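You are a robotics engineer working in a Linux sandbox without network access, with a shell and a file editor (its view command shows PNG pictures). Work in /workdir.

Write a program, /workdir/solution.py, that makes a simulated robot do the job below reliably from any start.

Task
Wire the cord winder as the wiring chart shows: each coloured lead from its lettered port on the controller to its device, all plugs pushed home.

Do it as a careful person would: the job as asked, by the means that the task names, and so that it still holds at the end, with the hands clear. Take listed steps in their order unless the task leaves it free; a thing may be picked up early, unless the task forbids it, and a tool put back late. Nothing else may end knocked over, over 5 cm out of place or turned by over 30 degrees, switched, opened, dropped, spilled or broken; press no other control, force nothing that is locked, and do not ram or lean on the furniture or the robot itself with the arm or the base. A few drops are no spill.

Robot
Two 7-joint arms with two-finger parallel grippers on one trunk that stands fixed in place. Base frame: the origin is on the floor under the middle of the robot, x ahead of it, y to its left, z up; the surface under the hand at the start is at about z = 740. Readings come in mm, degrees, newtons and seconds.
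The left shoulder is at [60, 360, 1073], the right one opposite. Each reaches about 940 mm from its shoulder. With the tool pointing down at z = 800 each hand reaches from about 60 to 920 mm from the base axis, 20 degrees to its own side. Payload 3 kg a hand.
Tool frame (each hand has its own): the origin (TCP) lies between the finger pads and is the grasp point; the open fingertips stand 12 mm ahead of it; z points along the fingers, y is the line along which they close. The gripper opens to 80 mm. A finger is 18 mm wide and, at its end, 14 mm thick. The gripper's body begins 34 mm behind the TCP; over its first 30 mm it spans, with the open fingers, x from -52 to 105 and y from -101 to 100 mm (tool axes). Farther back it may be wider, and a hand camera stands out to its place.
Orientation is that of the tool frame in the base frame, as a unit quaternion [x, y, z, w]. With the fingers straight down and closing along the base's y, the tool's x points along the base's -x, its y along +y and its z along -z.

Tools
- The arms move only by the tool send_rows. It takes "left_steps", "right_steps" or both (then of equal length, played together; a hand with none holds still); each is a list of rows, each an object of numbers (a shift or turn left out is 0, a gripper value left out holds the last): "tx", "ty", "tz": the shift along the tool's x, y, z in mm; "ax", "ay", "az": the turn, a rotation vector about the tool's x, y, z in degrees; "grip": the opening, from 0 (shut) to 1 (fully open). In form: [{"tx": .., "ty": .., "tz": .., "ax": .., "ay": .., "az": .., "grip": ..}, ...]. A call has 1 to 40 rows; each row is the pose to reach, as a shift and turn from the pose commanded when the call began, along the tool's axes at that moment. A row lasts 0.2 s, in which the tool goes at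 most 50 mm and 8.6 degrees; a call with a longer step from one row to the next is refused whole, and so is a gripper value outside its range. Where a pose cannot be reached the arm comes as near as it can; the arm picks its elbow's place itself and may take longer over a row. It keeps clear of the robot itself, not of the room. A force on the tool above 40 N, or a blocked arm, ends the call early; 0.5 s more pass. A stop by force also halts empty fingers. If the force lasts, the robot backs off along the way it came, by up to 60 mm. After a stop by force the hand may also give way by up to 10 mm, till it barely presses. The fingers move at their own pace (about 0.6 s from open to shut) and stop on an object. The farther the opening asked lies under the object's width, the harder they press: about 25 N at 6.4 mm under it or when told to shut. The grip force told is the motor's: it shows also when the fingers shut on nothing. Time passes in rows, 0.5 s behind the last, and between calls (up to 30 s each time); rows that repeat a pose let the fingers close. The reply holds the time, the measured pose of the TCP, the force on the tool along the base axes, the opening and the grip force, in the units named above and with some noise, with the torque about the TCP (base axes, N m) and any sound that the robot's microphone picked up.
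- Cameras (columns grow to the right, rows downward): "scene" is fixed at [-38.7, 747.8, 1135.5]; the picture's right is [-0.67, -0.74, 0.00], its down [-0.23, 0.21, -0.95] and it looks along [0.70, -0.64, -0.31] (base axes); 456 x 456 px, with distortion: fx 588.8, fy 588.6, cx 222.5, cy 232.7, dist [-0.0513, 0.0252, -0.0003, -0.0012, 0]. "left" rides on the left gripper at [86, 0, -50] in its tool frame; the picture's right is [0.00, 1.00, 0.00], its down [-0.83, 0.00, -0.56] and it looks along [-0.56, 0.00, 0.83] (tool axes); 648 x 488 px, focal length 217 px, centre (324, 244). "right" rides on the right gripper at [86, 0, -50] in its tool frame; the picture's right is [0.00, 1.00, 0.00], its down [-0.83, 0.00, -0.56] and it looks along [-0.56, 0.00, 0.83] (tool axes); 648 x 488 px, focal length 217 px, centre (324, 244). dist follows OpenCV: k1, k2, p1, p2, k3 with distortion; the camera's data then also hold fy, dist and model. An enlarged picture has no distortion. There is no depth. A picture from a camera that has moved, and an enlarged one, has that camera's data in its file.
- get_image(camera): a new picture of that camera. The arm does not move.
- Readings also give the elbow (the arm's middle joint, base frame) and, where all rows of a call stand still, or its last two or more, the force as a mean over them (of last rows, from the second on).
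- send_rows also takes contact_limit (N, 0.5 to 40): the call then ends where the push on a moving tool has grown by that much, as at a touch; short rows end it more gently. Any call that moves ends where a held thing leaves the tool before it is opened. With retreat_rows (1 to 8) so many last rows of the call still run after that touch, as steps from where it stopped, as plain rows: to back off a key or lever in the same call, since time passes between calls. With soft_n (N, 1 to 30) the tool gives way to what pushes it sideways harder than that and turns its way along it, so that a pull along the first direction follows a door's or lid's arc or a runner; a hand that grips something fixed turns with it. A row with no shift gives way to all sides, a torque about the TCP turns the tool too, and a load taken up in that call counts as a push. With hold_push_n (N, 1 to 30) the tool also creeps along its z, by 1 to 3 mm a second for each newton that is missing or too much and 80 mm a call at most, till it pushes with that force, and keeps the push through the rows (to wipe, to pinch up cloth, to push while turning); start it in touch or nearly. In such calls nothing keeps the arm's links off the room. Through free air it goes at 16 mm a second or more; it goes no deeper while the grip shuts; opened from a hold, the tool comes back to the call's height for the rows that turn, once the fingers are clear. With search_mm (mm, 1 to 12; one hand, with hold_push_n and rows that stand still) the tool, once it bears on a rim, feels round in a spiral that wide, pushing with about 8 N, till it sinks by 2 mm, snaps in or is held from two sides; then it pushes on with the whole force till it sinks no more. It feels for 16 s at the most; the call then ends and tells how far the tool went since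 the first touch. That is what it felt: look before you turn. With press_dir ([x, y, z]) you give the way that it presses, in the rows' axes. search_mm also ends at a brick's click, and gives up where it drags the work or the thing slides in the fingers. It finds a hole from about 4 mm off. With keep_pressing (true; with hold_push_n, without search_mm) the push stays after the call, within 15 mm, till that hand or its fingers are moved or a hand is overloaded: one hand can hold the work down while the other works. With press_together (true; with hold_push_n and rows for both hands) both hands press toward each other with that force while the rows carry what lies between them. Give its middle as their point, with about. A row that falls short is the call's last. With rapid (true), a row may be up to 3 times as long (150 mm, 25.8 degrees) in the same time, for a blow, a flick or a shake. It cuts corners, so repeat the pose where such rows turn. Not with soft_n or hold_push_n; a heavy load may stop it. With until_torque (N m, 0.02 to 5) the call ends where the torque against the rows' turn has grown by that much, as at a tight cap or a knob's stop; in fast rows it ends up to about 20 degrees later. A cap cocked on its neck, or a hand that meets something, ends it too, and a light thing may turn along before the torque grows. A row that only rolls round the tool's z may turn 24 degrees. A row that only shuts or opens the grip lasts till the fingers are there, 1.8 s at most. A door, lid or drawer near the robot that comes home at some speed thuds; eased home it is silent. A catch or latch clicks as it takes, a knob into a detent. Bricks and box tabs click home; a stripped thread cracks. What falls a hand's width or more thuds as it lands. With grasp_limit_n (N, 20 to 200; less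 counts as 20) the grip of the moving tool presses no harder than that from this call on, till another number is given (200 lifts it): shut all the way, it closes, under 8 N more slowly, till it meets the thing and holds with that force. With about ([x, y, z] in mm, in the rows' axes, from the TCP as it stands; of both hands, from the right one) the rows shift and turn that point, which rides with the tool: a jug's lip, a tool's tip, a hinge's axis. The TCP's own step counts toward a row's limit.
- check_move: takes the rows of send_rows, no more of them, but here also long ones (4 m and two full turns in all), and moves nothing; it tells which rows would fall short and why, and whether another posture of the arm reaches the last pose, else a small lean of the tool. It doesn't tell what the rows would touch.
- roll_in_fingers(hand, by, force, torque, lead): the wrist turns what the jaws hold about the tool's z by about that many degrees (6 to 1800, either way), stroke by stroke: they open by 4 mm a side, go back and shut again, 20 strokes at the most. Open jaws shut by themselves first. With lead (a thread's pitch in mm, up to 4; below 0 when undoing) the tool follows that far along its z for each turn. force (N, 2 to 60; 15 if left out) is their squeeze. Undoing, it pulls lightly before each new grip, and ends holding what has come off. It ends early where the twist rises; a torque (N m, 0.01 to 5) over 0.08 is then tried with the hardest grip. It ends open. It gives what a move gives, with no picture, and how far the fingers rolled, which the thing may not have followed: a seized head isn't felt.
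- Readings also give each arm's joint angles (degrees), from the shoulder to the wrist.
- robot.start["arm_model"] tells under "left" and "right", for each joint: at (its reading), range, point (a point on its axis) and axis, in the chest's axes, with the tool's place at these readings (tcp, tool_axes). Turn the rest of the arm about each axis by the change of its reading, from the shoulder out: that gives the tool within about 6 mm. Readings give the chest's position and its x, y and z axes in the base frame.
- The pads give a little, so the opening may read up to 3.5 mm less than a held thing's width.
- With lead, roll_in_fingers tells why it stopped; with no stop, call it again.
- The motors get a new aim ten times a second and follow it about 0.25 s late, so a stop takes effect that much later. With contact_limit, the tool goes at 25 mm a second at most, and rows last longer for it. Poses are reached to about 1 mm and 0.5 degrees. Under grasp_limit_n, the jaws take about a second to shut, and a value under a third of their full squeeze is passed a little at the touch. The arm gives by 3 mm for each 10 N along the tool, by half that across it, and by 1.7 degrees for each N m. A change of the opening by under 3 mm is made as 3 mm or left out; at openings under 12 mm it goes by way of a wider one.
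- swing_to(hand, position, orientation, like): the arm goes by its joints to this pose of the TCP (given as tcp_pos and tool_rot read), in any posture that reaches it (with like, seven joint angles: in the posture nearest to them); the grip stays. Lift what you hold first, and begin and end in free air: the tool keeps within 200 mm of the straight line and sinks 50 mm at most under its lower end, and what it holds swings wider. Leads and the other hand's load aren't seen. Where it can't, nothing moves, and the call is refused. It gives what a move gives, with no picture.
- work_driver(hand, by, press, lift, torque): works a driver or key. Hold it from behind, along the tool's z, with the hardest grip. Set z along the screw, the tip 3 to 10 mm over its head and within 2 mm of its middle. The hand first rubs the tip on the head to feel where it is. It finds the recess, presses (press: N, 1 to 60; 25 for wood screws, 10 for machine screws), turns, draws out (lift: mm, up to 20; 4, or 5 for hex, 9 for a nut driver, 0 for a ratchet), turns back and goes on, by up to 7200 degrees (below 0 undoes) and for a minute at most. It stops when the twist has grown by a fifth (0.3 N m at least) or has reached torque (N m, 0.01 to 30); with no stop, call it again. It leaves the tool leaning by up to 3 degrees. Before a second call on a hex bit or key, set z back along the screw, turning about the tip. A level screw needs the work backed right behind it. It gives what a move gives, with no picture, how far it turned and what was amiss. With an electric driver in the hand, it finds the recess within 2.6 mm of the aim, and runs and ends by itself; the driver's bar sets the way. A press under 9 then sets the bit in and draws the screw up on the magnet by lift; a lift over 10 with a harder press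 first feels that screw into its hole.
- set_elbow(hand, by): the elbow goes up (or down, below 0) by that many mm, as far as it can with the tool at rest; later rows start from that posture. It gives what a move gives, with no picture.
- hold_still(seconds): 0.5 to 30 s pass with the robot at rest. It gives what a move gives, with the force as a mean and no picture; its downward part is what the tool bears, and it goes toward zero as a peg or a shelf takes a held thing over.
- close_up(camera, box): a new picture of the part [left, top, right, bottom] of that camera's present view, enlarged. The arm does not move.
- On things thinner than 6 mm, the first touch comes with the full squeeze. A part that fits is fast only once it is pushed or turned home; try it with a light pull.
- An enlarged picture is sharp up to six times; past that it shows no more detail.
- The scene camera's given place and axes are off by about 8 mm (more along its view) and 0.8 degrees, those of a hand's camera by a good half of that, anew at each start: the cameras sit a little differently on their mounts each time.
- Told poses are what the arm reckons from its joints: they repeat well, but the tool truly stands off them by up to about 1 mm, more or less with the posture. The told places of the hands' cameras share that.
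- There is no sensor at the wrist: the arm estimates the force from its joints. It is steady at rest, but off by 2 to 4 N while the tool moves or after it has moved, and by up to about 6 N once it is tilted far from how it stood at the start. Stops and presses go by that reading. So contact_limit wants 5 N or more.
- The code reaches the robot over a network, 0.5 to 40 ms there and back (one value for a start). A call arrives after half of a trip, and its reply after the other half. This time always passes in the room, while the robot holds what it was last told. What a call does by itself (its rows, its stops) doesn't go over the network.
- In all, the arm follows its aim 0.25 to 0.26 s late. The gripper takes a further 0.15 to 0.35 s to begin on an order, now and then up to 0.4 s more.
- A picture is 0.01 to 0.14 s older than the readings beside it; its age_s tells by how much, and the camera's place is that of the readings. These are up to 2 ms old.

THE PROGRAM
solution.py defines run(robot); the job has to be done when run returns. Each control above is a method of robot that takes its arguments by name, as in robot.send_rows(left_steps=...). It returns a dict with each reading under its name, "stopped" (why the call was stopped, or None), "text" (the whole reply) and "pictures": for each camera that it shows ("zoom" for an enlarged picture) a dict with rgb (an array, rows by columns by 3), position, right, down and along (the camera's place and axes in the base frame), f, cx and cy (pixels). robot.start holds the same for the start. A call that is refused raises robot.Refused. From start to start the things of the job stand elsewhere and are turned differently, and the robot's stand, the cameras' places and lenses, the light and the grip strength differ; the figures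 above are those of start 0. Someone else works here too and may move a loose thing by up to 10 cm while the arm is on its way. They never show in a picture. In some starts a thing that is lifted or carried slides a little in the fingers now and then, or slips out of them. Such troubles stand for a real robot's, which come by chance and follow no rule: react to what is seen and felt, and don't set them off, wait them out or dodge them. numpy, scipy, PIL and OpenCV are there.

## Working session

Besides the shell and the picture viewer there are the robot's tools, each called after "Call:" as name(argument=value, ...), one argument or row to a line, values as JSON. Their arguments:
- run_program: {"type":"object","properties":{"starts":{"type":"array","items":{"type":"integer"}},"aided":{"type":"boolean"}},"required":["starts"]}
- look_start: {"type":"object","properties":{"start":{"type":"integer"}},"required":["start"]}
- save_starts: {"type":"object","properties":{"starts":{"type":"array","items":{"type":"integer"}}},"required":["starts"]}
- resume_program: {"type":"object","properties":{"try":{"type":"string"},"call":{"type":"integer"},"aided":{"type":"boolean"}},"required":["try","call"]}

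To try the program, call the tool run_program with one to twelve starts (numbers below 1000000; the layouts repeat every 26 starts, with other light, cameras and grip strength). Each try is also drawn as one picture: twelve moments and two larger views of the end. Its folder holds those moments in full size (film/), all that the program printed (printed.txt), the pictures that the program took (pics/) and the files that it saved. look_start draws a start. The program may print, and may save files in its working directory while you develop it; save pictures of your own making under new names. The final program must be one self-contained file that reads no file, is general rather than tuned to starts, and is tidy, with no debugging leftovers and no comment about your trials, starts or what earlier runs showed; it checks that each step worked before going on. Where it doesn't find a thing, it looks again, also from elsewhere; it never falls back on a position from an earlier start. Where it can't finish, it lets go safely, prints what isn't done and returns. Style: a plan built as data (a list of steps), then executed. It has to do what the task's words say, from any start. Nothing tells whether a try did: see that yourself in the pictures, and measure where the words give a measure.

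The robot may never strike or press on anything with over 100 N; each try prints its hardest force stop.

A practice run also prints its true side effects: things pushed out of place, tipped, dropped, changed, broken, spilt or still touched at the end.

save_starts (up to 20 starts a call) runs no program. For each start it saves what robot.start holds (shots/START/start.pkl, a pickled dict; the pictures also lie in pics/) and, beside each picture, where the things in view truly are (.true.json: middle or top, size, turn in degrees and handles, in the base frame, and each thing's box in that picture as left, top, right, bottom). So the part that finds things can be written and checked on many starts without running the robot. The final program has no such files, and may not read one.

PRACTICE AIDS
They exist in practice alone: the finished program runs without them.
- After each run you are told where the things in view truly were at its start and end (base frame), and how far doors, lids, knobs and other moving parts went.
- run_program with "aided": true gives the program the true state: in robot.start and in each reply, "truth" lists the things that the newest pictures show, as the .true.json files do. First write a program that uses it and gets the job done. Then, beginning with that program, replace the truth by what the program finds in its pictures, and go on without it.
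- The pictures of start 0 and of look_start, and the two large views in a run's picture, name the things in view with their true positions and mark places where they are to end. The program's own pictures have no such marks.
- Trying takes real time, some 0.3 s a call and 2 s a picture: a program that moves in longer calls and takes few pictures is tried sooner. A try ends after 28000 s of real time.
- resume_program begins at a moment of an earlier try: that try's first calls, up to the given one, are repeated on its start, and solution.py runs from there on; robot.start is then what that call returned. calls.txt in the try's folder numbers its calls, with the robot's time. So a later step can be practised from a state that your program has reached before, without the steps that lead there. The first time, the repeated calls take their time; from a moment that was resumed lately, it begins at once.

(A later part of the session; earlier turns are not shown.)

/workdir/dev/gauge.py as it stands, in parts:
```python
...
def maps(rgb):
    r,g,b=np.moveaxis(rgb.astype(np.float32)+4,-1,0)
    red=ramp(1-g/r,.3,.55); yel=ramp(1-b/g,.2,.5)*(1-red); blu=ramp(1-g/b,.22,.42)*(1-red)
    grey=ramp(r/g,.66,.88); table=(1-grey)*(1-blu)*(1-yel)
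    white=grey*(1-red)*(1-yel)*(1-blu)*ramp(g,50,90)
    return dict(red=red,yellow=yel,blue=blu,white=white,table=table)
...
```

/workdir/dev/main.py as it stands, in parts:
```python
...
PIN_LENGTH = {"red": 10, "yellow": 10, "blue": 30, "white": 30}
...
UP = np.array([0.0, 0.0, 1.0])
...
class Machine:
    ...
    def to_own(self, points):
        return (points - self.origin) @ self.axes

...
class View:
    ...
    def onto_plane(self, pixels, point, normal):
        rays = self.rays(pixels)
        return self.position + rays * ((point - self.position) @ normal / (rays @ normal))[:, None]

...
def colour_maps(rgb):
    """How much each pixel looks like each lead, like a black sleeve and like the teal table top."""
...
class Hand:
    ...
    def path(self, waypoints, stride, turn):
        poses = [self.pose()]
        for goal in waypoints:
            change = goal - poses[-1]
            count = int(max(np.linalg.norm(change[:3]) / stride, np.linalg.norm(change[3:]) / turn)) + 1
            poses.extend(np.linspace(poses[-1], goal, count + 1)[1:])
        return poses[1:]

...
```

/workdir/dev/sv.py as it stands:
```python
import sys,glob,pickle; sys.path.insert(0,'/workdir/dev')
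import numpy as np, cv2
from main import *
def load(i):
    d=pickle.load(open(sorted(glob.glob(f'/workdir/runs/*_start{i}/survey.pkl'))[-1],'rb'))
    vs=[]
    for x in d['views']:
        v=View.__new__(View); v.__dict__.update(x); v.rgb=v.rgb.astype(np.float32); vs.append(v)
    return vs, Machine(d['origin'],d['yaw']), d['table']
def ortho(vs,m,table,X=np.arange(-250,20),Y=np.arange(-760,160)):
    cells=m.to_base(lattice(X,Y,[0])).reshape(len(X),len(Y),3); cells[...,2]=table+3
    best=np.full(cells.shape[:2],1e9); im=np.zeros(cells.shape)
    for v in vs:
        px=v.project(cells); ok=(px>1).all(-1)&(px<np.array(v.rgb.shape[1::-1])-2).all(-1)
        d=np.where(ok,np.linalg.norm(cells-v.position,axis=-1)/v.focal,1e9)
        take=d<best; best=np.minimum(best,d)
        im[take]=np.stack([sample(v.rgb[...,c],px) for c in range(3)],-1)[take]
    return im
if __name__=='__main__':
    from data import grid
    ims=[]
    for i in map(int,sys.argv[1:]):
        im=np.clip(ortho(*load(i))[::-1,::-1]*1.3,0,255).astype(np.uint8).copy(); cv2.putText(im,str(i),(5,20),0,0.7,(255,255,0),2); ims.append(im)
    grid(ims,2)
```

View /workdir/dev/g.png

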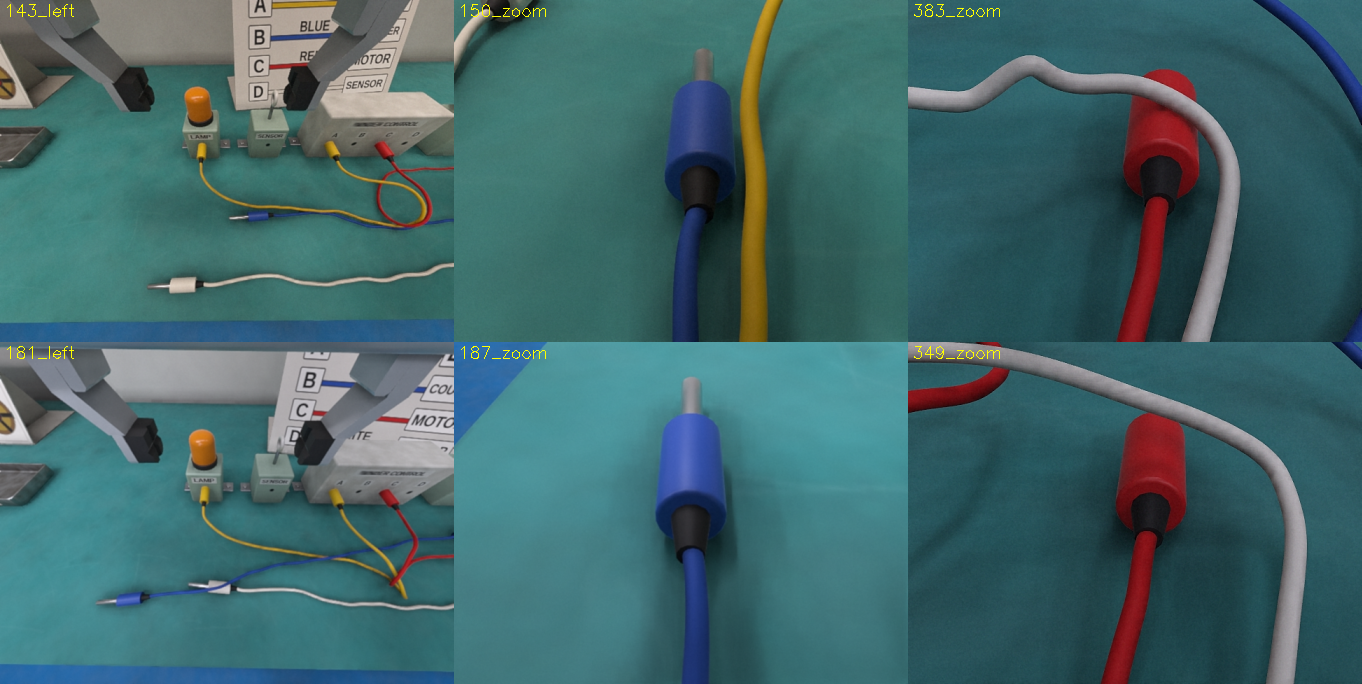

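```bash
cd /workdir && cat > /tmp/x.py <<'EOF'
import sys; sys.path.insert(0,'/workdir/dev')
from sv import *
def crossings(view, maps, m, table, reach):
    disc = cv2.getStructuringElement(cv2.MORPH_ELLIPSE, (2*reach+1,)*2)
    out=[]
    for lower in PIN_LENGTH:
        gaps = cv2.morphologyEx(maps[lower].astype(np.float32), cv2.MORPH_BLACKHAT, disc)
        for upper in PIN_LENGTH:
            if upper==lower: continue
            ev = np.minimum(gaps, maps[upper])
            lab,n = ndimage.label(ev>0.4)
            for k in range(1,n+1):
                px = np.argwhere(lab==k)[:,::-1].astype(float)
                p = m.to_own(view.onto_plane(px.mean(0)[None], UP*(table+4), UP))[0]
                if -255<p[0]<-8 and -760<p[1]<200: out.append((upper[0]+'/'+lower[0], int(p[0]), int(p[1]), len(px), round(float(ev[lab==k].max()),1)))
    return out
for i in range(12):
    vs,m,t=load(i)
    print(i,'1x',[c for v in (vs[0],vs[3]) for c in crossings(v,colour_maps(v.rgb),m,t,5)])
    print(i,'2x',[c for v in (vs[1],vs[2],vs[4],vs[5]) for c in crossings(v,colour_maps(v.rgb),m,t,10)])
EOF
python /tmp/x.py | sed "s/'//g; s/, / /g"
```

```text
0 1x [(y/r -46 -441 2 0.6) (w/r -58 16 5 0.6) (w/r -36 -473 1 0.6) (w/r -35 -477 2 0.8) (r/y -54 -397 1 0.4) (r/y -48 -447 1 0.6) (r/y -46 -445 2 0.5) (w/y -102 -84 1 0.5) (w/y -102 -50 4 0.9) (w/y -93 -83 1 0.5) (w/b -136 -38 2 0.4) (w/b -136 -35 1 0.4) (w/b -135 -30 1 0.4) (w/b -135 -1 1 0.5) (r/w -55 -184 841 1.0) (r/w -67 23 1 0.5) (r/w -65 48 10 1.0) (r/w -65 20 1 0.5) (r/w -64 19 1 0.5) (r/w -46 -440 187 1.0) (r/w -52 23 10 0.7) (r/w -53 50 10 0.9) (y/w -108 -52 1 0.4) (y/w -106 -78 1 0.4) (y/w -104 -51 2 0.8) (y/w -93 -132 182 0.6) (y/w -98 -91 4 0.5) (y/w -96 -51 10 0.6) (y/w -73 -325 482 0.7) (y/w -90 -190 47 0.5) (y/w -91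 -79 1 0.5) (y/w -88 -214 1 0.4) (y/w -49 -457 42 0.7) (r/y -53 -379 1 0.4) (w/b -142 -588 3 0.6) (r/w -52 -273 438 1.0) (r/w -49 -434 195 1.0) (r/w -24 -485 17 0.4) (r/w -10 -529 4 0.7) (y/w -87 -267 366 0.9) (y/w -74 -341 16 0.5) (y/w -70 -358 12 0.4) (y/w -59 -375 8 0.4) (y/w -49 -412 100 0.8) (y/w -49 -515 282 0.9) (y/w -33 -634 3 0.6) (y/w -26 -602 1 0.5) (y/w -25 -603 1 0.5) (y/w -22 -631 6 0.5) (y/w -23 -607 2 0.4)]
0 2x [(y/r -53 -387 1 0.5) (w/r -36 -473 1 0.5) (w/r -34 -476 7 1.0) (r/y -47 -447 8 1.0) (r/y -46 -444 4 0.7) (w/y -102 -51 5 0.7) (w/b -136 -40 2 0.5) (w/b -136 -37 4 0.4) (r/w -55 -200 2977 1.0) (r/w -47 -438 693 1.0) (y/w -106 -52 27 0.5) (y/w -80 -261 3043 0.7) (y/w -96 -52 40 0.8) (y/w -92 -81 1 0.4) (y/w -91 -79 4 0.4) (y/w -49 -457 158 0.6) (w/r -57 12 3 0.4) (w/r -57 15 3 0.5) (w/r -54 19 1 0.6) (r/w -65 49 27 0.8) (r/w -58 -19 514 1.0) (r/w -53 50 26 1.0) (r/w -51 22 10 1.0) (w/y -28 -634 1 0.5) (w/y -28 -601 1 0.8) (w/b -142 -588 7 0.8) (y/w -40 -563 13 0.5) (y/w -38 -566 1 0.4) (y/w -34 -633 23 0.7) (y/w -25 -603 11 0.8) (y/w -22 -632 25 1.0) (r/y -47 -447 7 0.7) (r/y -47 -449 2 0.7) (r/y -46 -443 5 0.7) (w/b -143 -589 29 1.0) (r/w -54 -248 1351 0.7) (r/w -48 -358 250 0.8) (r/w -41 -455 151 0.6) (r/w -33 -464 1 0.5) (r/w -10 -496 4 0.6) (r/w -8 -497 1 0.4) (y/w -90 -233 761 0.8) (y/w -50 -475 370 0.7) (y/w -51 -529 148 0.5)]
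1 1x [(w/r -15 -78 3 0.9) (w/y -75 13 1 0.4) (r/b -31 -236 1 0.6) (r/b -30 -241 1 0.6) (w/b -33 60 1 0.4) (r/w -53 -342 472 1.0) (r/w -34 -243 1 0.4) (r/w -30 -238 10 0.5) (r/w -15 -182 152 0.8) (r/w -23 -80 10 0.6) (r/w -10 -79 5 0.8) (y/w -90 -230 1112 1.0) (y/w -81 11 6 0.8) (y/w -73 13 1 0.4) (y/w -69 10 7 0.8) (y/w -69 -15 1 0.4) (w/r -81 -627 1 0.5) (w/y -105 -574 3 0.5) (w/b -39 -523 6 0.8) (r/w -97 -655 9 0.8) (r/w -84 -593 122 0.7) (r/w -84 -658 3 0.9) (r/w -62 -410 635 1.0) (r/w -83 -655 2 0.7) (r/w -80 -630 3 0.9) (r/w -34 -240 1 0.5) (r/w -33 -238 1 0.5) (r/w -18 -193 139 0.8) (y/w -112 -571 1 0.5) (y/w -110 -574 5 0.6) (y/w -106 -487 66 0.5) (y/w -95 -313 628 0.8) (y/w -103 -532 1 0.4) (y/w -101 -530 1 0.4)]
1 2x [(w/r -16 -78 10 1.0) (r/b -30 -239 25 1.0) (r/w -59 -373 1334 0.7) (r/w -39 -261 155 0.5) (r/w -36 -249 1 0.4) (r/w -16 -196 60 0.4) (r/w -19 -77 1 0.5) (r/w -13 -177 126 0.5) (r/w -10 -79 31 1.0) (y/w -89 -224 4369 0.9) (w/y -75 12 2 0.5) (w/b -33 60 2 0.4) (y/w -79 -43 234 0.7) (y/w -83 11 1 0.5) (y/w -82 11 2 0.6) (y/w -80 12 4 0.5) (y/w -70 11 28 0.9) (w/r -82 -626 1 0.6) (w/r -81 -627 1 0.4) (w/y -106 -574 4 0.6) (r/w -97 -655 21 0.7) (r/w -85 -658 22 1.0) (r/w -82 -655 3 0.7) (r/w -83 -566 3 0.5) (r/w -80 -629 10 0.7) (y/w -110 -574 8 0.5) (y/w -100 -573 38 0.8) (w/y -105 -574 2 0.5) (r/b -32 -242 24 1.0) (w/b -40 -523 5 0.7) (r/w -68 -467 1639 0.7) (r/w -83 -566 1 0.4) (r/w -52 -313 668 0.7) (r/w -15 -185 331 0.6) (y/w -112 -574 2 0.5) (y/w -110 -574 4 0.7) (y/w -108 -442 1 0.4) (y/w -106 -437 38 0.4) (y/w -100 -573 40 0.7) (y/w -102 -418 36 0.4) (y/w -99 -300 1 0.4) (y/w -97 -544 1 0.4) (y/w -95 -306 88 0.5) (y/w -97 -545 1 0.4) (y/w -95 -270 117 0.5) (y/w -96 -213 391 0.5) (y/w -94 -248 60 0.4) (y/w -93 -177 22 0.5) (y/w -89 -352 543 0.6)]
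2 1x [(w/r -60 -92 2 0.6) (r/y -67 -307 1 0.4) (w/b -127 -77 1 0.4) (r/w -70 -209 205 0.6) (r/w -72 -298 1 0.5) (r/w -69 -304 12 0.5) (r/w -51 -401 272 0.6) (r/w -65 -90 1 0.5) (r/w -54 -95 11 0.5) (r/w -55 -120 1 0.5) (y/w -78 -405 17 0.4) (y/w -75 -354 128 0.7) (y/w -65 -308 19 0.5) (y/w -62 -305 1 0.4) (y/w -45 -206 290 0.8) (y/w -41 -123 1 0.4) (y/w -23 -16 361 0.8) (r/y -68 -307 2 0.7) (w/y -89 -450 7 1.0) (w/y -82 -410 1 0.4) (w/b -147 -664 1 0.5) (r/w -71 -235 303 0.9) (r/w -66 -326 26 0.6) (r/w -49 -476 555 0.8) (r/w -47 -675 1 0.5) (r/w -46 -676 1 0.5) (r/w -43 -678 2 0.7) (r/w -34 -679 1 0.6) (r/w -33 -678 1 0.6) (r/w -33 -649 1 0.5) (r/w -31 -675 3 0.5) (y/w -94 -449 8 0.8) (y/w -84 -450 9 0.6) (y/w -83 -415 4 0.5) (y/w -78 -392 89 0.7) (y/w -80 -415 1 0.4) (y/w -71 -327 46 0.7) (y/w -45 -237 208 0.9) (y/w -43 -158 56 0.8)]
2 2x [(w/r -59 -91 6 0.6) (w/b -127 -77 2 0.5) (r/w -72 -235 866 0.8) (r/w -69 -302 76 0.6) (r/w -68 -153 326 0.5) (r/w -51 -403 1158 0.7) (r/w -54 -94 43 0.8) (r/w -57 -123 1 0.5) (r/w -56 -122 1 0.5) (r/w -55 -121 2 0.6) (y/w -78 -403 116 0.5) (y/w -75 -346 351 0.5) (y/w -64 -307 106 0.6) (y/w -41 -157 2049 0.9) (y/w -17 13 1078 1.0) (w/b -147 -664 1 0.5) (r/w -50 -574 199 0.8) (r/w -48 -675 1 0.4) (r/w -47 -676 1 0.4) (r/w -46 -677 2 0.4) (r/w -43 -678 6 0.4) (r/w -33 -677 24 0.7) (r/w -34 -646 1 0.4) (r/w -33 -648 2 0.4) (r/w -32 -650 3 0.4) (y/r -69 -312 4 0.7) (y/r -68 -314 1 0.4) (y/r -66 -317 1 0.5) (w/y -89 -451 49 1.0) (r/w -72 -256 1040 0.8) (r/w -67 -179 48 0.4) (r/w -51 -453 2341 0.9) (y/w -94 -450 39 0.6) (y/w -84 -449 71 0.8) (y/w -79 -406 77 0.7) (y/w -79 -383 3 0.4) (y/w -56 -269 1905 0.8) (y/w -76 -399 2 0.4) (y/w -76 -387 3 0.5)]
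3 1x [(w/r -41 -126 3 1.0) (w/y -114 -3 4 0.5) (w/b -175 -290 1 0.4) (w/b -173 -295 1 0.4) (w/b -164 -67 3 0.4) (r/w -61 -312 669 1.0) (r/w -52 -153 2 0.6) (r/w -36 -130 10 0.8) (r/w -36 -156 2 1.0) (y/w -119 -5 6 0.5) (y/w -108 -275 830 0.8) (y/w -111 -84 123 0.6) (y/w -113 -45 1 0.4) (y/w -110 -3 1 0.5) (y/w -108 -5 3 0.5) (y/w -106 -31 1 0.4) (y/w -106 -8 3 0.4) (b/w -168 -235 14 1.0) (b/w -159 -152 15 1.0) (b/w -159 -67 3 0.6) (b/w -157 -95 2 0.7) (b/w -157 -68 1 0.7) (b/r -82 -676 1 0.5) (b/r -51 -159 1 0.5) (w/y -102 -415 2 0.5) (w/y -97 -591 4 0.5) (w/y -96 -549 1 0.7) (w/b -176 -288 1 1.0) (w/b -175 -294 1 0.8) (w/b -150 -651 1 0.4) (r/w -94 -706 3 0.7) (r/w -93 -709 1 0.7) (r/w -84 -639 91 0.5) (r/w -87 -609 5 0.4) (r/w -84 -589 8 0.6) (r/w -84 -607 1 0.4) (r/w -80 -713 1 0.9) (r/w -79 -709 1 0.5) (r/w -75 -544 10 0.4) (r/w -72 -541 1 0.4) (r/w -70 -530 13 0.4) (r/w -71 -536 1 0.4) (r/w -71 -440 1 0.4) (r/w -70 -360 1 0.4) (r/w -68 -442 10 0.5) (r/w -69 -358 1 0.4) (r/w -67 -329 72 0.5) (r/w -66 -513 13 0.5) (r/w -67 -356 1 0.4) (r/w -57 -270 135 0.6) (r/w -66 -522 1 0.4) (r/w -66 -353 3 0.4) (y/w -101 -591 3 0.7) (y/w -94 -591 1 0.5) (y/w -88 -590 1 0.4) (b/w -200 -443 1 0.6)]
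3 2x [(w/r -42 -126 5 1.0) (w/b -174 -292 45 1.0) (w/b -173 -297 1 0.4) (w/b -165 -67 3 0.5) (w/b -163 -68 1 0.5) (r/w -61 -314 2613 1.0) (r/w -46 -124 1 0.5) (r/w -36 -129 41 0.9) (r/w -38 -159 1 0.5) (r/w -36 -157 8 0.8) (y/w -109 -234 4181 0.9) (b/w -168 -234 69 1.0) (b/w -168 -240 1 0.4) (b/w -168 -228 1 0.4) (b/w -159 -151 35 1.0) (b/w -158 -67 18 1.0) (b/w -158 -98 1 0.5) (b/w -157 -98 1 0.7) (b/w -157 -96 8 1.0) (w/y -114 -3 3 0.5) (y/w -120 -5 30 0.6) (y/w -113 -51 107 0.5) (y/w -108 -4 25 0.7) (y/w -106 -32 10 0.6) (w/y -97 -590 4 1.0) (w/y -95 -590 1 0.4) (w/y -89 -582 2 0.4) (w/b -149 -651 1 0.7) (r/w -94 -708 8 0.9) (r/w -92 -711 2 0.6) (r/w -89 -712 6 0.6) (r/w -84 -605 629 0.7) (r/w -80 -711 19 0.9) (r/w -78 -681 1 0.5) (r/w -77 -682 4 0.5) (y/w -102 -589 21 0.4) (y/w -95 -590 1 0.5) (y/w -92 -590 6 0.6) (y/w -90 -587 29 0.5) (y/w -88 -582 12 0.4) (r/y -97 -549 3 1.0) (r/y -95 -558 3 1.0) (w/y -97 -590 5 1.0) (w/y -94 -590 1 0.4) (w/y -89 -581 1 0.5) (w/y -89 -579 2 0.4) (w/b -177 -290 5 0.8) (w/b -177 -291 1 0.6) (w/b -176 -287 1 0.4) (w/b -175 -294 5 0.8) (w/b -175 -293 1 0.6) (r/w -82 -580 341 0.6) (r/w -70 -431 200 0.5) (r/w -70 -377 39 0.4) (r/w -66 -314 38 0.5) (r/w -65 -490 116 0.4) (r/w -58 -274 157 0.6) (r/w -62 -478 1 0.4) (r/w -52 -259 1 0.4) (y/w -103 -588 17 0.5) (y/w -100 -590 6 0.5) (y/w -91 -589 27 0.6) (y/w -89 -565 2 0.4) (y/w -88 -581 15 0.5) (b/w -202 -444 1 0.6) (b/w -201 -451 1 1.0) (b/w -201 -443 2 1.0) (b/w -199 -450 1 0.7) (b/w -198 -450 1 0.6)]
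4 1x [(w/r -80 -60 4 0.7) (w/r -53 -388 1 0.5) (w/y -109 12 3 0.7) (w/b -118 -77 2 0.6) (r/w -113 -74 1 0.4) (r/w -66 -273 837 1.0) (r/w -75 -62 10 1.0) (r/w -72 -67 1 0.5) (r/w -70 -89 2 0.8) (y/w -120 -186 18 0.5) (y/w -117 8 1 0.4) (y/w -116 10 3 0.4) (y/w -110 -308 591 0.8) (y/w -115 -159 11 0.7) (y/w -114 12 1 0.4) (y/w -111 -60 110 0.6) (y/w -110 -109 6 0.7) (y/w -110 -106 1 0.4) (y/w -106 13 2 0.6) (y/w -104 11 3 0.6) (y/w -102 8 3 0.5) (b/w -118 -171 11 1.0) (b/w -118 -212 14 1.0) (b/w -113 -79 14 0.8) (w/r -34 -615 1 0.6) (w/y -124 -574 6 0.8) (w/b -147 -644 1 0.4) (r/w -60 -378 952 1.0) (r/w -46 -618 2 0.4) (r/w -45 -643 1 0.4) (r/w -41 -646 7 1.0) (r/w -30 -645 7 1.0) (r/w -32 -616 1 0.6) (r/w -31 -619 3 0.8) (y/w -129 -452 30 0.5) (y/w -121 -574 6 0.6) (y/w -110 -321 576 0.7) (y/w -118 -573 1 0.5) (y/w -117 -572 1 0.5) (y/w -117 -221 1 0.5)]
4 2x [(w/r -80 -60 5 0.6) (w/y -112 -106 2 0.7) (w/y -110 -79 4 0.5) (w/b -118 -77 6 0.5) (r/w -74 -62 43 0.9) (r/w -76 -123 54 0.4) (r/w -65 -293 2908 0.9) (r/w -74 -129 1 0.4) (r/w -72 -91 1 0.5) (r/w -71 -89 7 0.7) (y/w -120 -189 180 0.7) (y/w -115 -220 47 0.7) (y/w -115 -162 63 0.7) (y/w -111 -277 960 0.7) (y/w -111 -74 412 0.5) (y/w -113 -155 1 0.4) (y/w -105 -340 45 0.4) (y/w -104 -335 1 0.4) (y/w -103 -326 1 0.4) (b/w -118 -213 40 0.7) (b/w -118 -171 26 0.9) (b/w -113 -79 38 0.5) (w/y -109 12 4 0.8) (y/w -117 10 1 0.4) (y/w -116 11 1 0.4) (y/w -115 11 1 0.4) (y/w -112 -55 56 0.7) (y/w -113 12 3 0.6) (y/w -104 11 20 0.6) (w/y -124 -574 4 0.9) (w/b -147 -660 3 0.4) (w/b -147 -657 3 0.4) (w/b -147 -654 5 0.5) (w/b -147 -651 1 0.4) (w/b -147 -649 2 0.4) (w/b -147 -646 5 0.4) (w/b -147 -642 8 0.4) (w/b -147 -639 1 0.4) (w/b -146 -640 1 0.4) (w/b -146 -636 4 0.4) (r/w -39 -648 6 0.6) (r/w -30 -646 26 1.0) (r/w -31 -617 8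 0.7) (w/y -126 -575 1 0.4) (w/y -124 -574 4 0.8) (r/w -68 -295 2212 0.8) (r/w -49 -494 1203 0.9) (y/w -123 -575 1 0.4) (y/w -121 -575 2 0.5) (y/w -112 -300 53 0.5) (y/w -111 -270 255 0.6) (y/w -111 -390 12 0.4) (y/w -111 -389 1 0.4) (y/w -107 -373 77 0.5) (y/w -110 -302 1 0.5)]
5 1x [(w/r -32 -99 3 0.7) (w/y -42 35 2 0.6) (w/y -42 41 5 0.6) (w/y -40 79 2 0.6) (w/y -37 44 1 0.5) (w/b -155 -80 4 0.9) (r/w -62 -374 383 1.0) (r/w -45 -210 314 1.0) (r/w -42 -126 3 0.8) (r/w -41 -129 1 0.7) (r/w -31 -102 29 0.9) (r/w -39 -130 1 0.5) (r/w -37 -132 2 0.5) (r/w -26 -127 1 0.6) (y/w -86 -373 32 0.5) (y/w -69 -316 101 0.7) (y/w -71 -229 36 0.5) (y/w -69 -204 9 0.4) (y/w -66 -111 1 0.4) (y/w -63 -106 8 0.4) (y/w -64 -310 1 0.4) (y/w -60 -97 5 0.4) (y/w -57 -80 1 0.4) (y/w -39 44 1 0.6) (y/w -36 46 3 0.5) (y/w -34 77 1 0.5) (y/w -32 76 1 0.4) (w/y -88 -508 3 1.0) (w/y -82 -468 1 0.5) (r/w -91 -680 5 1.0) (r/w -89 -683 1 1.0) (r/w -89 -653 1 0.4) (r/w -69 -485 797 1.0) (r/w -79 -686 1 0.5) (r/w -77 -685 1 1.0) (r/w -75 -656 2 1.0) (r/w -45 -219 283 1.0) (y/w -92 -509 4 0.8) (y/w -83 -508 9 0.8) (y/w -84 -468 2 0.5) (y/w -77 -348 35 0.5) (y/w -70 -216 27 0.5) (y/w -65 -322 1 0.4)]
5 2x [(w/r -32 -99 4 0.6) (r/w -62 -392 1191 0.9) (r/w -59 -291 34 0.4) (r/w -58 -322 4 0.6) (r/w -45 -220 767 1.0) (r/w -37 -142 29 0.4) (r/w -26 -102 38 1.0) (r/w -27 -130 6 0.7) (r/w -26 -127 2 0.5) (y/w -68 -190 63 0.4) (y/w -66 -196 2 0.4) (y/w -57 -88 33 0.4) (y/w -55 -72 47 0.5) (y/w -52 -67 2 0.4) (w/y -42 40 2 0.4) (w/y -38 43 1 0.5) (w/y -37 44 1 0.6) (y/w -52 -47 10 0.4) (y/w -51 -50 1 0.4) (y/w -50 -52 1 0.4) (y/w -50 -45 1 0.4) (y/w -48 73 1 0.4) (y/w -47 75 3 0.4) (y/w -45 76 2 0.4) (y/w -43 78 4 0.6) (y/w -35 46 6 0.6) (y/w -36 78 1 0.4) (y/w -34 78 1 0.6) (y/w -33 77 3 0.6) (y/w -32 76 2 0.6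) (w/r -77 -652 1 0.6) (r/w -90 -682 16 0.8) (r/w -86 -685 2 0.5) (r/w -81 -590 573 0.9) (r/w -80 -638 102 0.4) (r/w -80 -686 2 0.8) (r/w -77 -684 15 1.0) (r/w -75 -655 10 0.9) (w/y -88 -509 14 1.0) (w/y -83 -467 1 0.4) (r/w -78 -555 691 0.9) (r/w -68 -516 1 0.4) (r/w -61 -407 1484 0.8) (r/w -57 -320 2 0.4) (r/w -46 -232 698 0.9) (r/w -39 -158 171 0.5) (y/w -93 -508 16 0.5) (y/w -93 -480 1 0.4) (y/w -83 -508 30 0.7)]
6 1x [(w/r -36 -412 1 0.5) (w/r -31 -89 1 1.0) (w/y -92 -418 1 0.4) (w/y -8 86 1 0.4) (w/b -209 -72 4 0.9) (w/b -168 -343 22 1.0) (r/w -39 -296 694 1.0) (r/w -26 -92 12 1.0) (r/w -24 -118 2 1.0) (y/w -82 -314 207 0.7) (y/w -62 -261 4 0.5) (y/w -61 -256 6 0.5) (y/w -59 -248 17 0.6) (y/w -58 -178 69 0.6) (y/w -56 -220 27 0.6) (y/w -54 -147 25 0.5) (y/w -51 -130 17 0.4) (y/w -50 -122 3 0.4) (y/w -49 -114 1 0.5) (y/w -43 -69 71 0.6) (y/w -34 -38 7 0.5) (y/w -31 -31 7 0.6) (y/w -30 -22 7 0.5) (y/w -27 -12 16 0.5) (y/w -24 -3 4 0.5) (y/w -21 10 22 0.6) (y/w -18 30 4 0.5) (y/w -15 35 1 0.4) (y/w -15 40 2 0.4) (w/y -100 -450 7 1.0) (w/y -98 -415 1 0.4) (w/y -96 -410 2 0.5) (w/y -92 -410 1 0.4) (w/y -90 -415 1 0.4) (r/w -51 -673 3 0.5) (r/w -41 -399 927 1.0) (r/w -47 -675 1 0.4) (r/w -37 -674 6 0.9) (r/w -36 -647 2 0.9) (y/w -106 -448 15 1.0) (y/w -94 -448 22 1.0) (y/w -95 -415 4 0.6) (y/w -75 -296 590 1.0)]
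6 2x [(w/r -32 -89 4 1.0) (w/b -210 -72 2 1.0) (w/b -168 -342 80 1.0) (r/w -40 -377 1523 1.0) (r/w -38 -232 703 1.0) (r/w -33 -138 52 0.6) (r/w -33 -172 141 0.8) (r/w -25 -91 36 1.0) (r/w -25 -120 1 0.9) (r/w -24 -118 7 0.9) (y/w -88 -334 99 0.5) (y/w -85 -320 36 0.4) (y/w -85 -326 2 0.4) (y/w -80 -303 29 0.4) (y/w -70 -281 120 0.5) (y/w -64 -273 1 0.4) (y/w -56 -214 383 0.5) (y/w -51 -136 156 0.5) (y/w -49 -84 2 0.5) (y/w -48 -122 1 0.4) (y/w -38 -51 468 0.7) (y/w -27 -12 563 0.7) (w/r -44 -676 1 0.4) (r/w -50 -674 18 0.7) (r/w -48 -581 310 1.0) (r/w -42 -677 2 0.4) (r/w -43 -602 1 0.5) (r/w -37 -675 21 1.0) (r/w -36 -647 10 0.9) (w/y -101 -451 48 1.0) (w/y -91 -410 1 0.5) (w/b -172 -342 1 0.8) (w/b -171 -342 1 0.5) (w/b -171 -341 1 0.6) (w/b -169 -346 1 0.7) (w/b -169 -345 1 0.5) (r/w -42 -389 3110 1.0) (r/w -45 -590 2 0.5) (y/w -106 -450 56 0.6) (y/w -95 -449 89 0.9) (y/w -96 -416 4 0.4) (y/w -92 -406 72 0.9) (y/w -93 -415 2 0.4) (y/w -92 -415 1 0.4) (y/w -71 -269 1882 1.0)]
7 1x [(y/r -100 -421 2 0.7) (w/r -127 -364 1 0.4) (w/r -102 -418 6 0.8) (w/r -100 -422 1 0.4) (r/y -100 -413 1 0.5) (r/y -90 -214 1 0.5) (w/y -54 45 6 0.6) (w/b -154 -68 5 0.6) (r/w -113 -273 881 1.0) (r/w -114 -399 1 0.4) (r/w -99 -418 42 0.8) (r/w -67 -128 2 1.0) (r/w -64 -133 1 0.9) (r/w -60 -135 3 0.7) (r/w -57 -103 12 0.9) (r/w -54 -135 1 0.7) (r/w -52 -134 1 0.5) (r/w -46 -108 13 1.0) (y/w -86 -319 514 0.9) (y/w -100 -421 2 0.6) (y/w -99 -411 1 0.5) (y/w -76 -89 613 0.9) (y/w -62 52 3 0.5) (y/w -60 49 1 0.5) (y/w -60 74 1 0.4) (y/w -59 48 1 0.5) (y/w -59 78 1 0.6) (y/w -57 41 1 0.5) (y/w -57 80 1 0.5) (y/w -48 50 1 0.5) (y/w -45 81 1 0.4) (r/y -100 -410 1 0.5) (r/y -100 -406 1 0.5) (r/y -90 -208 2 0.5) (w/y -105 -499 6 1.0) (w/y -100 -456 1 0.4) (w/y -97 -457 2 0.5) (w/b -168 -657 1 0.5) (r/w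 -117 -301 808 1.0) (r/w -113 -660 5 0.8) (r/w -111 -663 1 0.8) (r/w -98 -567 294 1.0) (r/w -101 -665 1 0.9) (r/w -100 -664 1 0.9) (r/w -99 -662 3 0.8) (r/w -96 -636 2 0.7) (r/w -88 -449 21 0.5) (r/w -85 -457 1 0.5) (y/w -110 -498 1 0.4) (y/w -108 -499 4 0.7) (y/w -91 -357 245 0.5) (y/w -97 -456 4 0.5) (y/w -87 -233 71 0.6) (y/w -91 -207 2 0.4) (y/w -89 -193 46 0.5) (y/w -79 -246 1 0.4) (y/w -76 -271 61 0.5)]
7 2x [(y/r -101 -421 5 1.0) (w/r -104 -414 1 0.5) (w/r -101 -420 1 0.4) (w/r -51 -104 1 0.6) (r/y -99 -414 5 0.5) (r/y -90 -214 19 0.9) (r/y -90 -210 2 0.7) (w/b -154 -68 3 0.8) (r/w -133 -310 1240 0.9) (r/w -98 -420 108 0.5) (r/w -84 -203 128 0.5) (r/w -86 -212 1 0.4) (r/w -79 -198 1 0.4) (r/w -76 -180 31 0.6) (r/w -69 -154 129 0.5) (r/w -63 -143 1 0.4) (r/w -53 -134 8 0.8) (r/w -52 -133 1 0.7) (r/w -45 -107 32 1.0) (y/w -100 -421 1 0.5) (y/w -97 -368 98 0.4) (y/w -89 -199 102 0.5) (y/w -90 -163 250 0.5) (y/w -75 -82 1083 0.8) (y/w -90 -178 1 0.4) (y/w -78 -258 640 0.7) (y/w -88 -220 1 0.5) (w/y -50 47 1 0.5) (w/y -49 48 1 0.5) (y/w -61 -23 545 0.8) (y/w -60 77 2 0.5) (y/w -57 30 58 0.5) (y/w -57 80 12 0.7) (y/w -47 50 6 0.6) (y/w -48 83 2 0.5) (y/w -44 81 14 0.8) (y/w -46 53 3 0.6) (w/r -107 -665 2 0.7) (r/w -113 -661 9 0.6) (r/w -111 -663 2 0.6) (r/w -110 -664 1 0.6) (r/w -108 -664 3 0.5) (r/w -104 -665 5 0.7) (r/w -100 -664 14 0.9) (r/w -99 -574 186 0.6) (r/w -98 -661 3 0.7) (r/w -96 -635 7 0.5) (r/y -100 -409 33 1.0) (r/y -100 -414 1 0.6) (r/y -95 -438 3 0.7) (r/y -91 -208 6 0.8) (r/y -90 -215 1 0.5) (r/y -90 -213 4 0.9) (w/y -105 -499 19 1.0) (r/w -132 -329 1345 0.9) (r/w -121 -381 1 0.4) (r/w -98 -551 653 0.6) (r/w -91 -211 54 0.8) (r/w -90 -515 2 0.5) (r/w -78 -181 130 0.7) (r/w -79 -192 2 0.5) (y/w -72 -288 3 0.4)]
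8 1x [(w/r -82 -68 1 0.7) (w/y -43 -44 6 0.6) (w/b -119 -63 1 0.5) (r/w -88 -277 857 1.0) (r/w -77 -69 6 0.4) (y/w -48 -44 6 0.6) (y/w -42 -301 133 0.7) (y/w -45 -218 49 0.7) (y/w -42 -342 3 0.5) (y/w -42 -183 33 0.7) (y/w -40 -174 1 0.4) (y/w -37 -358 1 0.4) (y/w -36 -47 11 0.8) (y/w -29 -421 221 0.8) (y/w -34 -72 1 0.5) (w/y -22 -632 2 0.5) (w/y -23 -589 1 0.4) (w/b -140 -649 1 0.5) (r/w -99 -652 6 0.6) (r/w -90 -386 1024 1.0) (r/w -87 -656 1 0.5) (r/w -86 -655 1 0.7) (r/w -85 -653 3 0.9) (r/w -84 -626 2 0.4) (y/w -46 -265 168 0.5) (y/w -42 -186 28 0.5) (y/w -40 -357 1 0.4) (y/w -36 -484 69 0.5) (y/w -39 -359 3 0.4) (y/w -38 -521 3 0.4) (y/w -38 -516 1 0.4) (y/w -37 -364 8 0.4) (y/w -33 -543 26 0.4) (y/w -31 -381 16 0.5) (y/w -33 -375 1 0.4) (y/w -32 -453 1 0.4) (y/w -31 -627 1 0.4) (y/w -29 -409 11 0.4) (y/w -30 -628 1 0.4) (y/w -28 -445 4 0.4) (y/w -27 -438 7 0.4) (y/w -27 -416 6 0.5) (y/w -25 -631 2 0.7)]
8 2x [(w/y -43 -44 4 0.8) (w/y -37 -76 1 0.5) (r/w -88 -278 3196 1.0) (r/w -76 -70 33 0.8) (r/w -78 -99 1 0.5) (r/w -76 -98 6 0.6) (y/w -48 -44 10 0.7) (y/w -34 -371 1595 0.7) (y/w -43 -202 574 0.8) (y/w -40 -154 142 0.5) (y/w -37 -45 24 0.8) (y/w -34 -73 7 0.6) (y/w -34 -51 1 0.4) (y/w -34 -49 1 0.5) (w/y -43 -44 8 0.7) (y/w -48 -44 6 0.6) (y/w -37 -46 25 0.7) (w/r -87 -623 1 0.5) (w/y -21 -631 2 0.8) (w/b -140 -649 2 0.5) (r/w -99 -653 8 0.6) (r/w -94 -655 5 0.4) (r/w -92 -583 202 0.5) (r/w -89 -596 2 0.4) (r/w -86 -654 20 0.9) (r/w -85 -625 13 0.5) (y/w -27 -631 11 0.6) (y/w -18 -632 4 0.6) (y/w -15 -631 1 0.4) (r/w -91 -397 4244 1.0) (y/w -46 -232 335 0.5) (y/w -44 -293 460 0.5) (y/w -42 -188 191 0.6) (y/w -41 -331 54 0.5) (y/w -33 -376 312 0.5) (y/w -37 -519 105 0.5) (y/w -39 -487 3 0.5) (y/w -32 -464 297 0.5) (y/w -31 -403 3 0.4) (y/w -30 -400 1 0.4) (y/w -26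 -427 135 0.5)]
9 1x [(w/y -121 -402 1 0.4) (w/y -98 20 3 0.5) (r/b -54 -418 6 1.0) (r/b -52 -424 3 1.0) (w/b -78 -133 4 1.0) (r/w -57 -438 90 0.8) (r/w -39 -261 604 1.0) (r/w -34 -103 2 0.6) (r/w -30 -77 10 0.9) (r/w -16 -79 7 1.0) (r/w -17 -105 2 0.5) (y/w -103 -369 264 0.7) (y/w -104 16 6 0.5) (y/w -98 -222 116 0.7) (y/w -98 -152 7 0.5) (y/w -97 -49 119 0.6) (y/w -95 -276 89 0.6) (y/w -98 -125 1 0.5) (y/w -97 -122 1 0.4) (y/w -96 -109 53 0.6) (y/w -93 -300 1 0.4) (y/w -93 -251 1 0.4) (y/w -94 21 1 0.4) (y/w -91 -304 1 0.6) (y/w -92 18 3 0.6) (y/w -88 -310 15 0.6) (y/w -90 -7 1 0.4) (b/w -50 -425 1 0.4) (w/y -222 -495 1 0.4) (w/y -191 -464 1 0.5) (r/b -54 -421 1 0.4) (r/b -53 -424 1 0.4) (y/b -246 -493 1 0.4) (w/b -248 -503 53 0.7) (w/b -246 -493 6 0.7) (w/b -245 -491 1 0.5) (r/w -100 -657 7 0.6) (r/w -91 -661 2 0.6) (r/w -88 -660 1 0.9) (r/w -86 -659 1 1.0) (r/w -85 -600 73 0.5) (r/w -77 -518 290 0.8) (r/w -83 -631 2 0.5) (r/w -38 -260 494 1.0) (r/w -53 -421 7 0.6) (y/w -245 -493 14 1.0) (y/w -244 -496 1 0.7) (y/w -242 -502 1 0.7) (y/w -241 -502 1 0.5) (y/w -214 -490 1 0.4) (y/w -207 -476 7 0.5) (y/w -192 -471 4 0.5) (y/w -192 -468 1 0.5) (y/w -167 -446 5 0.5) (y/w -100 -216 71 0.5) (y/w -97 -375 14 0.5) (y/w -97 -243 1 0.4) (y/w -94 -298 12 0.4) (b/w -247 -499 1 0.5) (b/w -246 -497 5 0.7)]
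9 2x [(w/r -20 -108 1 0.8) (w/y -121 -402 1 0.5) (r/b -53 -421 40 1.0) (w/b -78 -132 24 1.0) (r/w -59 -453 28 0.5) (r/w -57 -436 138 0.6) (r/w -57 -449 1 0.4) (r/w -39 -265 1884 1.0) (r/w -51 -421 3 0.5) (r/w -34 -103 1 0.4) (r/w -22 -108 1 0.6) (r/w -16 -79 27 1.0) (r/w -18 -105 12 0.8) (y/w -116 -391 406 0.6) (y/w -93 -356 498 0.6) (y/w -97 -243 1154 0.7) (y/w -100 -158 280 0.6) (y/w -96 -88 931 0.6) (y/w -99 -141 3 0.4) (y/w -92 -303 1 0.5) (y/w -91 -306 1 0.4) (y/w -88 -315 89 0.6) (w/y -98 20 5 0.4) (w/y -93 -11 1 0.7) (y/w -103 20 4 0.7) (y/w -98 -45 148 0.5) (y/w -98 -24 35 0.5) (y/w -92 18 29 0.7) (y/w -91 -9 14 0.6) (w/r -84 -629 1 0.9) (r/w -100 -657 17 0.9) (r/w -98 -660 2 0.6) (r/w -87 -660 14 1.0) (r/w -85 -588 504 0.8) (r/w -85 -656 2 0.6) (r/w -82 -632 12 1.0) (b/r -56 -419 2 0.6) (r/y -214 -485 1 0.5) (w/y -227 -499 1 0.4) (w/y -225 -498 1 0.5) (w/y -224 -497 1 0.5) (w/y -223 -497 1 0.4) (w/y -222 -496 2 0.5) (w/y -221 -495 1 0.5) (w/y -220 -494 1 0.5) (w/y -219 -494 2 0.6) (w/y -217 -493 2 0.5) (w/y -216 -492 1 0.5) (w/y -215 -491 1 0.5) (w/y -215 -491 1 0.4) (w/y -208 -476 1 0.5) (w/y -195 -472 2 0.5) (r/b -54 -423 26 1.0) (r/w -77 -521 1394 0.9) (r/w -57 -427 3 0.5) (r/w -38 -261 1882 1.0) (r/w -55 -425 1 0.5) (r/w -54 -424 1 0.5) (r/w -52 -422 6 0.6) (r/w -51 -419 1 0.4) (y/w -221 -477 4 0.4) (y/w -221 -477 1 0.4) (y/w -213 -490 1 0.4) (y/w -213 -489 1 0.5) (y/w -200 -473 395 0.6) (y/w -197 -468 1 0.4) (y/w -191 -465 1 0.5) (y/w -185 -459 1 0.4) (y/w -167 -447 360 0.6) (y/w -114 -395 44 0.4) (y/w -100 -212 111 0.5) (y/w -96 -276 181 0.5) (y/w -96 -241 140 0.5) (y/w -96 -371 1 0.4) (y/w -97 -220 1 0.4) (y/w -95 -288 1 0.4) (y/w -92 -368 2 0.4) (y/w -93 -291 1 0.4)]
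10 1x [(y/r -86 -290 10 1.0) (w/r -53 -103 1 0.6) (r/y -87 -284 2 0.6) (r/y -85 -294 1 0.8) (w/y -103 -412 2 0.9) (w/b -119 -84 3 0.5) (r/w -90 -209 404 1.0) (r/w -67 -373 342 1.0) (r/w -74 -124 6 0.7) (r/w -72 -128 1 0.6) (r/w -70 -129 1 0.6) (r/w -67 -131 2 0.7) (r/w -63 -102 1 0.7) (r/w -59 -100 8 0.7) (r/w -60 -131 1 0.5) (r/w -48 -107 16 0.6) (y/w -106 -368 30 0.6) (y/w -105 -333 63 0.5) (y/w -105 -361 3 0.4) (y/w -102 -416 2 0.6) (y/w -101 -322 1 0.4) (y/w -85 -287 51 0.7) (y/w -87 -297 1 0.5) (y/w -69 -264 7 0.4) (y/w -57 -231 62 0.6) (y/w -47 -134 249 0.7) (y/w -32 -45 19 0.5) (y/w -28 -34 3 0.5) (y/w -27 -30 5 0.5) (y/w -22 -13 24 0.5) (y/w -17 3 7 0.5) (y/w -13 14 3 0.5) (y/w -12 22 7 0.5) (y/w -10 29 4 0.4) (y/r -89 -289 2 0.6) (y/r -87 -291 3 1.0) (r/y -89 -288 1 0.4) (r/y -87 -295 1 0.5) (r/y -87 -286 1 0.5) (r/y -86 -293 1 0.6) (w/y -110 -440 11 1.0) (w/y -104 -397 1 0.5) (w/b -161 -671 1 0.5) (r/w -95 -671 7 0.8) (r/w -93 -235 281 1.0) (r/w -90 -676 2 0.7) (r/w -73 -464 847 1.0) (r/w -82 -674 6 0.9) (r/w -79 -647 2 0.6) (y/w -116 -439 1 0.5) (y/w -114 -440 5 0.5) (y/w -108 -404 2 0.4) (y/w -107 -399 6 0.6) (y/w -105 -345 83 0.6) (y/w -106 -439 6 0.7) (y/w -105 -392 32 0.6) (y/w -105 -374 56 0.6) (y/w -104 -403 1 0.4) (y/w -102 -316 1 0.5) (y/w -92 -300 87 0.6) (y/w -83 -280 1 0.4) (y/w -54 -220 143 0.8) (y/w -50 -161 63 0.7) (y/w -52 -179 1 0.4)]
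10 2x [(y/r -86 -290 39 1.0) (w/r -64 -132 1 0.6) (w/r -54 -102 1 0.6) (r/y -88 -287 1 0.4) (r/y -87 -286 1 0.5) (r/y -87 -285 1 0.6) (w/b -119 -85 1 0.6) (r/w -90 -210 1539 1.0) (r/w -67 -373 1371 1.0) (r/w -75 -124 6 0.6) (r/w -74 -122 2 0.5) (r/w -61 -132 10 1.0) (r/w -63 -102 1 0.4) (r/w -59 -100 24 0.7) (r/w -59 -130 1 0.5) (r/w -51 -103 2 0.5) (r/w -48 -107 32 0.6) (r/w -48 -111 1 0.6) (y/w -106 -360 158 0.5) (y/w -105 -344 42 0.4) (y/w -84 -286 153 0.8) (y/w -56 -230 143 0.5) (y/w -51 -189 194 0.6) (y/w -52 -161 76 0.5) (y/w -49 -155 1 0.4) (y/w -44 -104 464 0.6) (y/w -31 -42 304 0.5) (y/w -20 -6 658 0.6) (w/r -88 -676 1 0.5) (w/r -82 -643 3 0.8) (r/w -95 -672 18 1.0) (r/w -91 -675 4 0.7) (r/w -86 -597 652 0.8) (r/w -87 -676 1 0.5) (r/w -82 -675 18 1.0) (r/w -80 -646 13 1.0) (y/r -88 -290 38 1.0) (r/y -86 -292 1 0.5) (w/y -110 -441 45 1.0) (w/y -111 -406 1 0.5) (w/y -104 -398 2 0.6) (r/w -93 -236 1087 1.0) (r/w -72 -441 2797 1.0) (y/w -114 -441 27 0.7) (y/w -105 -439 59 0.7) (y/w -105 -397 31 0.6) (y/w -98 -315 621 0.8) (y/w -104 -404 1 0.5) (y/w -103 -404 1 0.5) (y/w -84 -281 1 0.4) (y/w -55 -210 1024 0.7)]
11 1x [(b/y -106 -348 3 0.6) (w/y -107 -350 2 0.8) (w/y -105 -345 1 0.4) (w/b -119 -325 1 0.4) (w/b -118 -327 1 0.4) (r/w -40 -259 900 1.0) (r/w -33 -21 3 0.4) (r/w -32 2 7 0.6) (r/w -32 -24 1 0.4) (r/w -30 -25 1 0.4) (r/w -28 6 1 0.5) (r/w -23 -27 1 0.4) (r/w -20 -25 1 0.4) (r/w -17 3 7 0.8) (r/w -18 -24 1 0.5) (y/w -108 -352 5 0.9) (y/w -95 -322 22 0.6) (y/w -81 -138 77 0.6) (y/w -83 -114 11 0.4) (y/w -84 -193 1 0.4) (y/w -77 -71 98 0.6) (y/w -81 -185 20 0.6) (y/w -80 -106 2 0.4) (y/w -80 -95 1 0.5) (y/w -78 -159 3 0.4) (y/w -76 -286 6 0.4) (y/w -77 -217 1 0.4) (y/w -75 -283 3 0.5) (y/w -72 -225 26 0.5) (y/w -70 -26 102 0.7) (y/w -73 -282 1 0.4) (y/w -71 -260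 39 0.5) (y/w -73 -233 1 0.4) (y/w -67 19 32 0.4) (y/w -55 105 1 0.5) (y/w -53 104 2 0.5) (b/w -133 -268 13 1.0) (b/w -129 -299 1 0.5) (b/w -127 -306 10 1.0) (b/w -119 -331 6 1.0) (b/w -119 -326 1 0.6) (b/w -106 -348 10 1.0) (b/y -105 -350 2 0.6) (b/y -103 -347 2 0.5) (w/y -111 -446 1 0.5) (w/y -108 -357 1 0.4) (w/y -104 -476 5 0.6) (w/y -107 -354 1 0.4) (w/y -105 -433 1 0.4) (w/y -106 -352 2 0.5) (w/y -104 -442 1 0.4) (w/y -103 -434 1 0.6) (w/y -102 -345 2 0.8) (w/b -103 -344 1 0.6) (r/w -59 -579 7 0.7) (r/w -45 -352 851 1.0) (r/w -46 -579 7 1.0) (r/w -44 -552 2 0.9) (y/w -113 -476 1 0.6) (y/w -109 -478 9 1.0) (y/w -109 -393 42 0.4) (y/w -110 -444 1 0.4) (y/w -109 -375 2 0.4) (y/w -105 -442 6 0.4) (y/w -107 -354 6 0.9) (y/w -104 -435 5 0.5) (y/w -98 -474 12 0.9) (y/w -99 -337 29 0.5) (y/w -96 -327 1 0.4) (y/w -75 -241 218 0.6) (y/w -83 -190 1 0.5) (b/w -104 -348 16 1.0)]
11 2x [(b/y -106 -348 18 1.0) (b/y -106 -344 1 0.7) (w/y -107 -350 4 1.0) (w/y -106 -352 2 1.0) (w/y -104 -346 1 0.7) (w/b -121 -85 1 0.9) (w/b -119 -85 1 0.7) (w/b -118 -327 1 0.5) (w/b -107 -350 1 0.5) (r/w -45 -408 1184 0.6) (r/w -45 -277 387 0.6) (r/w -37 -156 1279 0.9) (r/w -42 -313 1 0.4) (r/w -38 -320 50 0.4) (r/w -38 -330 4 0.4) (r/w -27 -40 34 0.4) (y/w -108 -351 13 1.0) (y/w -106 -408 12 0.4) (y/w -85 -114 1 0.4) (y/w -84 -125 2 0.5) (y/w -82 -110 36 0.5) (y/w -83 -126 1 0.4) (y/w -75 -63 601 0.7) (y/w -80 -144 226 0.5) (y/w -77 -161 1 0.4) (y/w -76 -219 1 0.4) (y/w -71 -235 222 0.5) (b/w -132 -269 51 1.0) (b/w -132 -283 10 0.8) (b/w -132 -287 1 0.5) (b/w -130 -281 10 0.8) (b/w -130 -298 2 0.8) (b/w -127 -305 55 1.0) (b/w -119 -329 36 1.0) (b/w -118 -334 1 0.9) (b/w -106 -349 32 0.7) (w/r -24 6 3 0.5) (w/r -21 -26 1 0.4) (r/w -32 4 2 0.6) (r/w -29 5 6 0.7) (r/w -18 4 22 0.9) (r/w -19 -24 5 0.5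) (y/w -70 -28 537 0.7) (y/w -69 47 2 0.4) (y/w -66 51 39 0.4) (y/w -58 107 1 0.4) (y/w -54 105 14 0.6) (w/r -53 -581 4 0.8) (r/w -47 -580 28 0.8) (r/w -44 -575 3 0.5) (w/r -53 -581 4 0.5) (w/r -46 -550 1 0.4) (b/y -104 -349 26 1.0) (w/y -112 -477 2 0.5) (w/y -103 -476 33 1.0) (w/y -106 -351 2 0.6) (w/y -105 -352 4 0.7) (w/y -102 -346 7 1.0) (w/b -106 -350 1 0.5) (r/w -59 -580 20 0.6) (r/w -45 -350 3270 1.0) (r/w -46 -580 26 1.0) (r/w -44 -552 10 0.9) (r/w -44 -575 4 0.7) (y/w -109 -478 43 1.0) (y/w -106 -353 10 0.7) (y/w -103 -432 23 0.6) (y/w -104 -475 1 0.4) (y/w -98 -474 79 0.9) (y/w -83 -307 15 0.4) (y/w -76 -221 697 0.5) (y/w -81 -308 1 0.4) (y/w -74 -288 103 0.5) (y/w -70 -278 1 0.4) (b/w -105 -347 75 1.0)]
```

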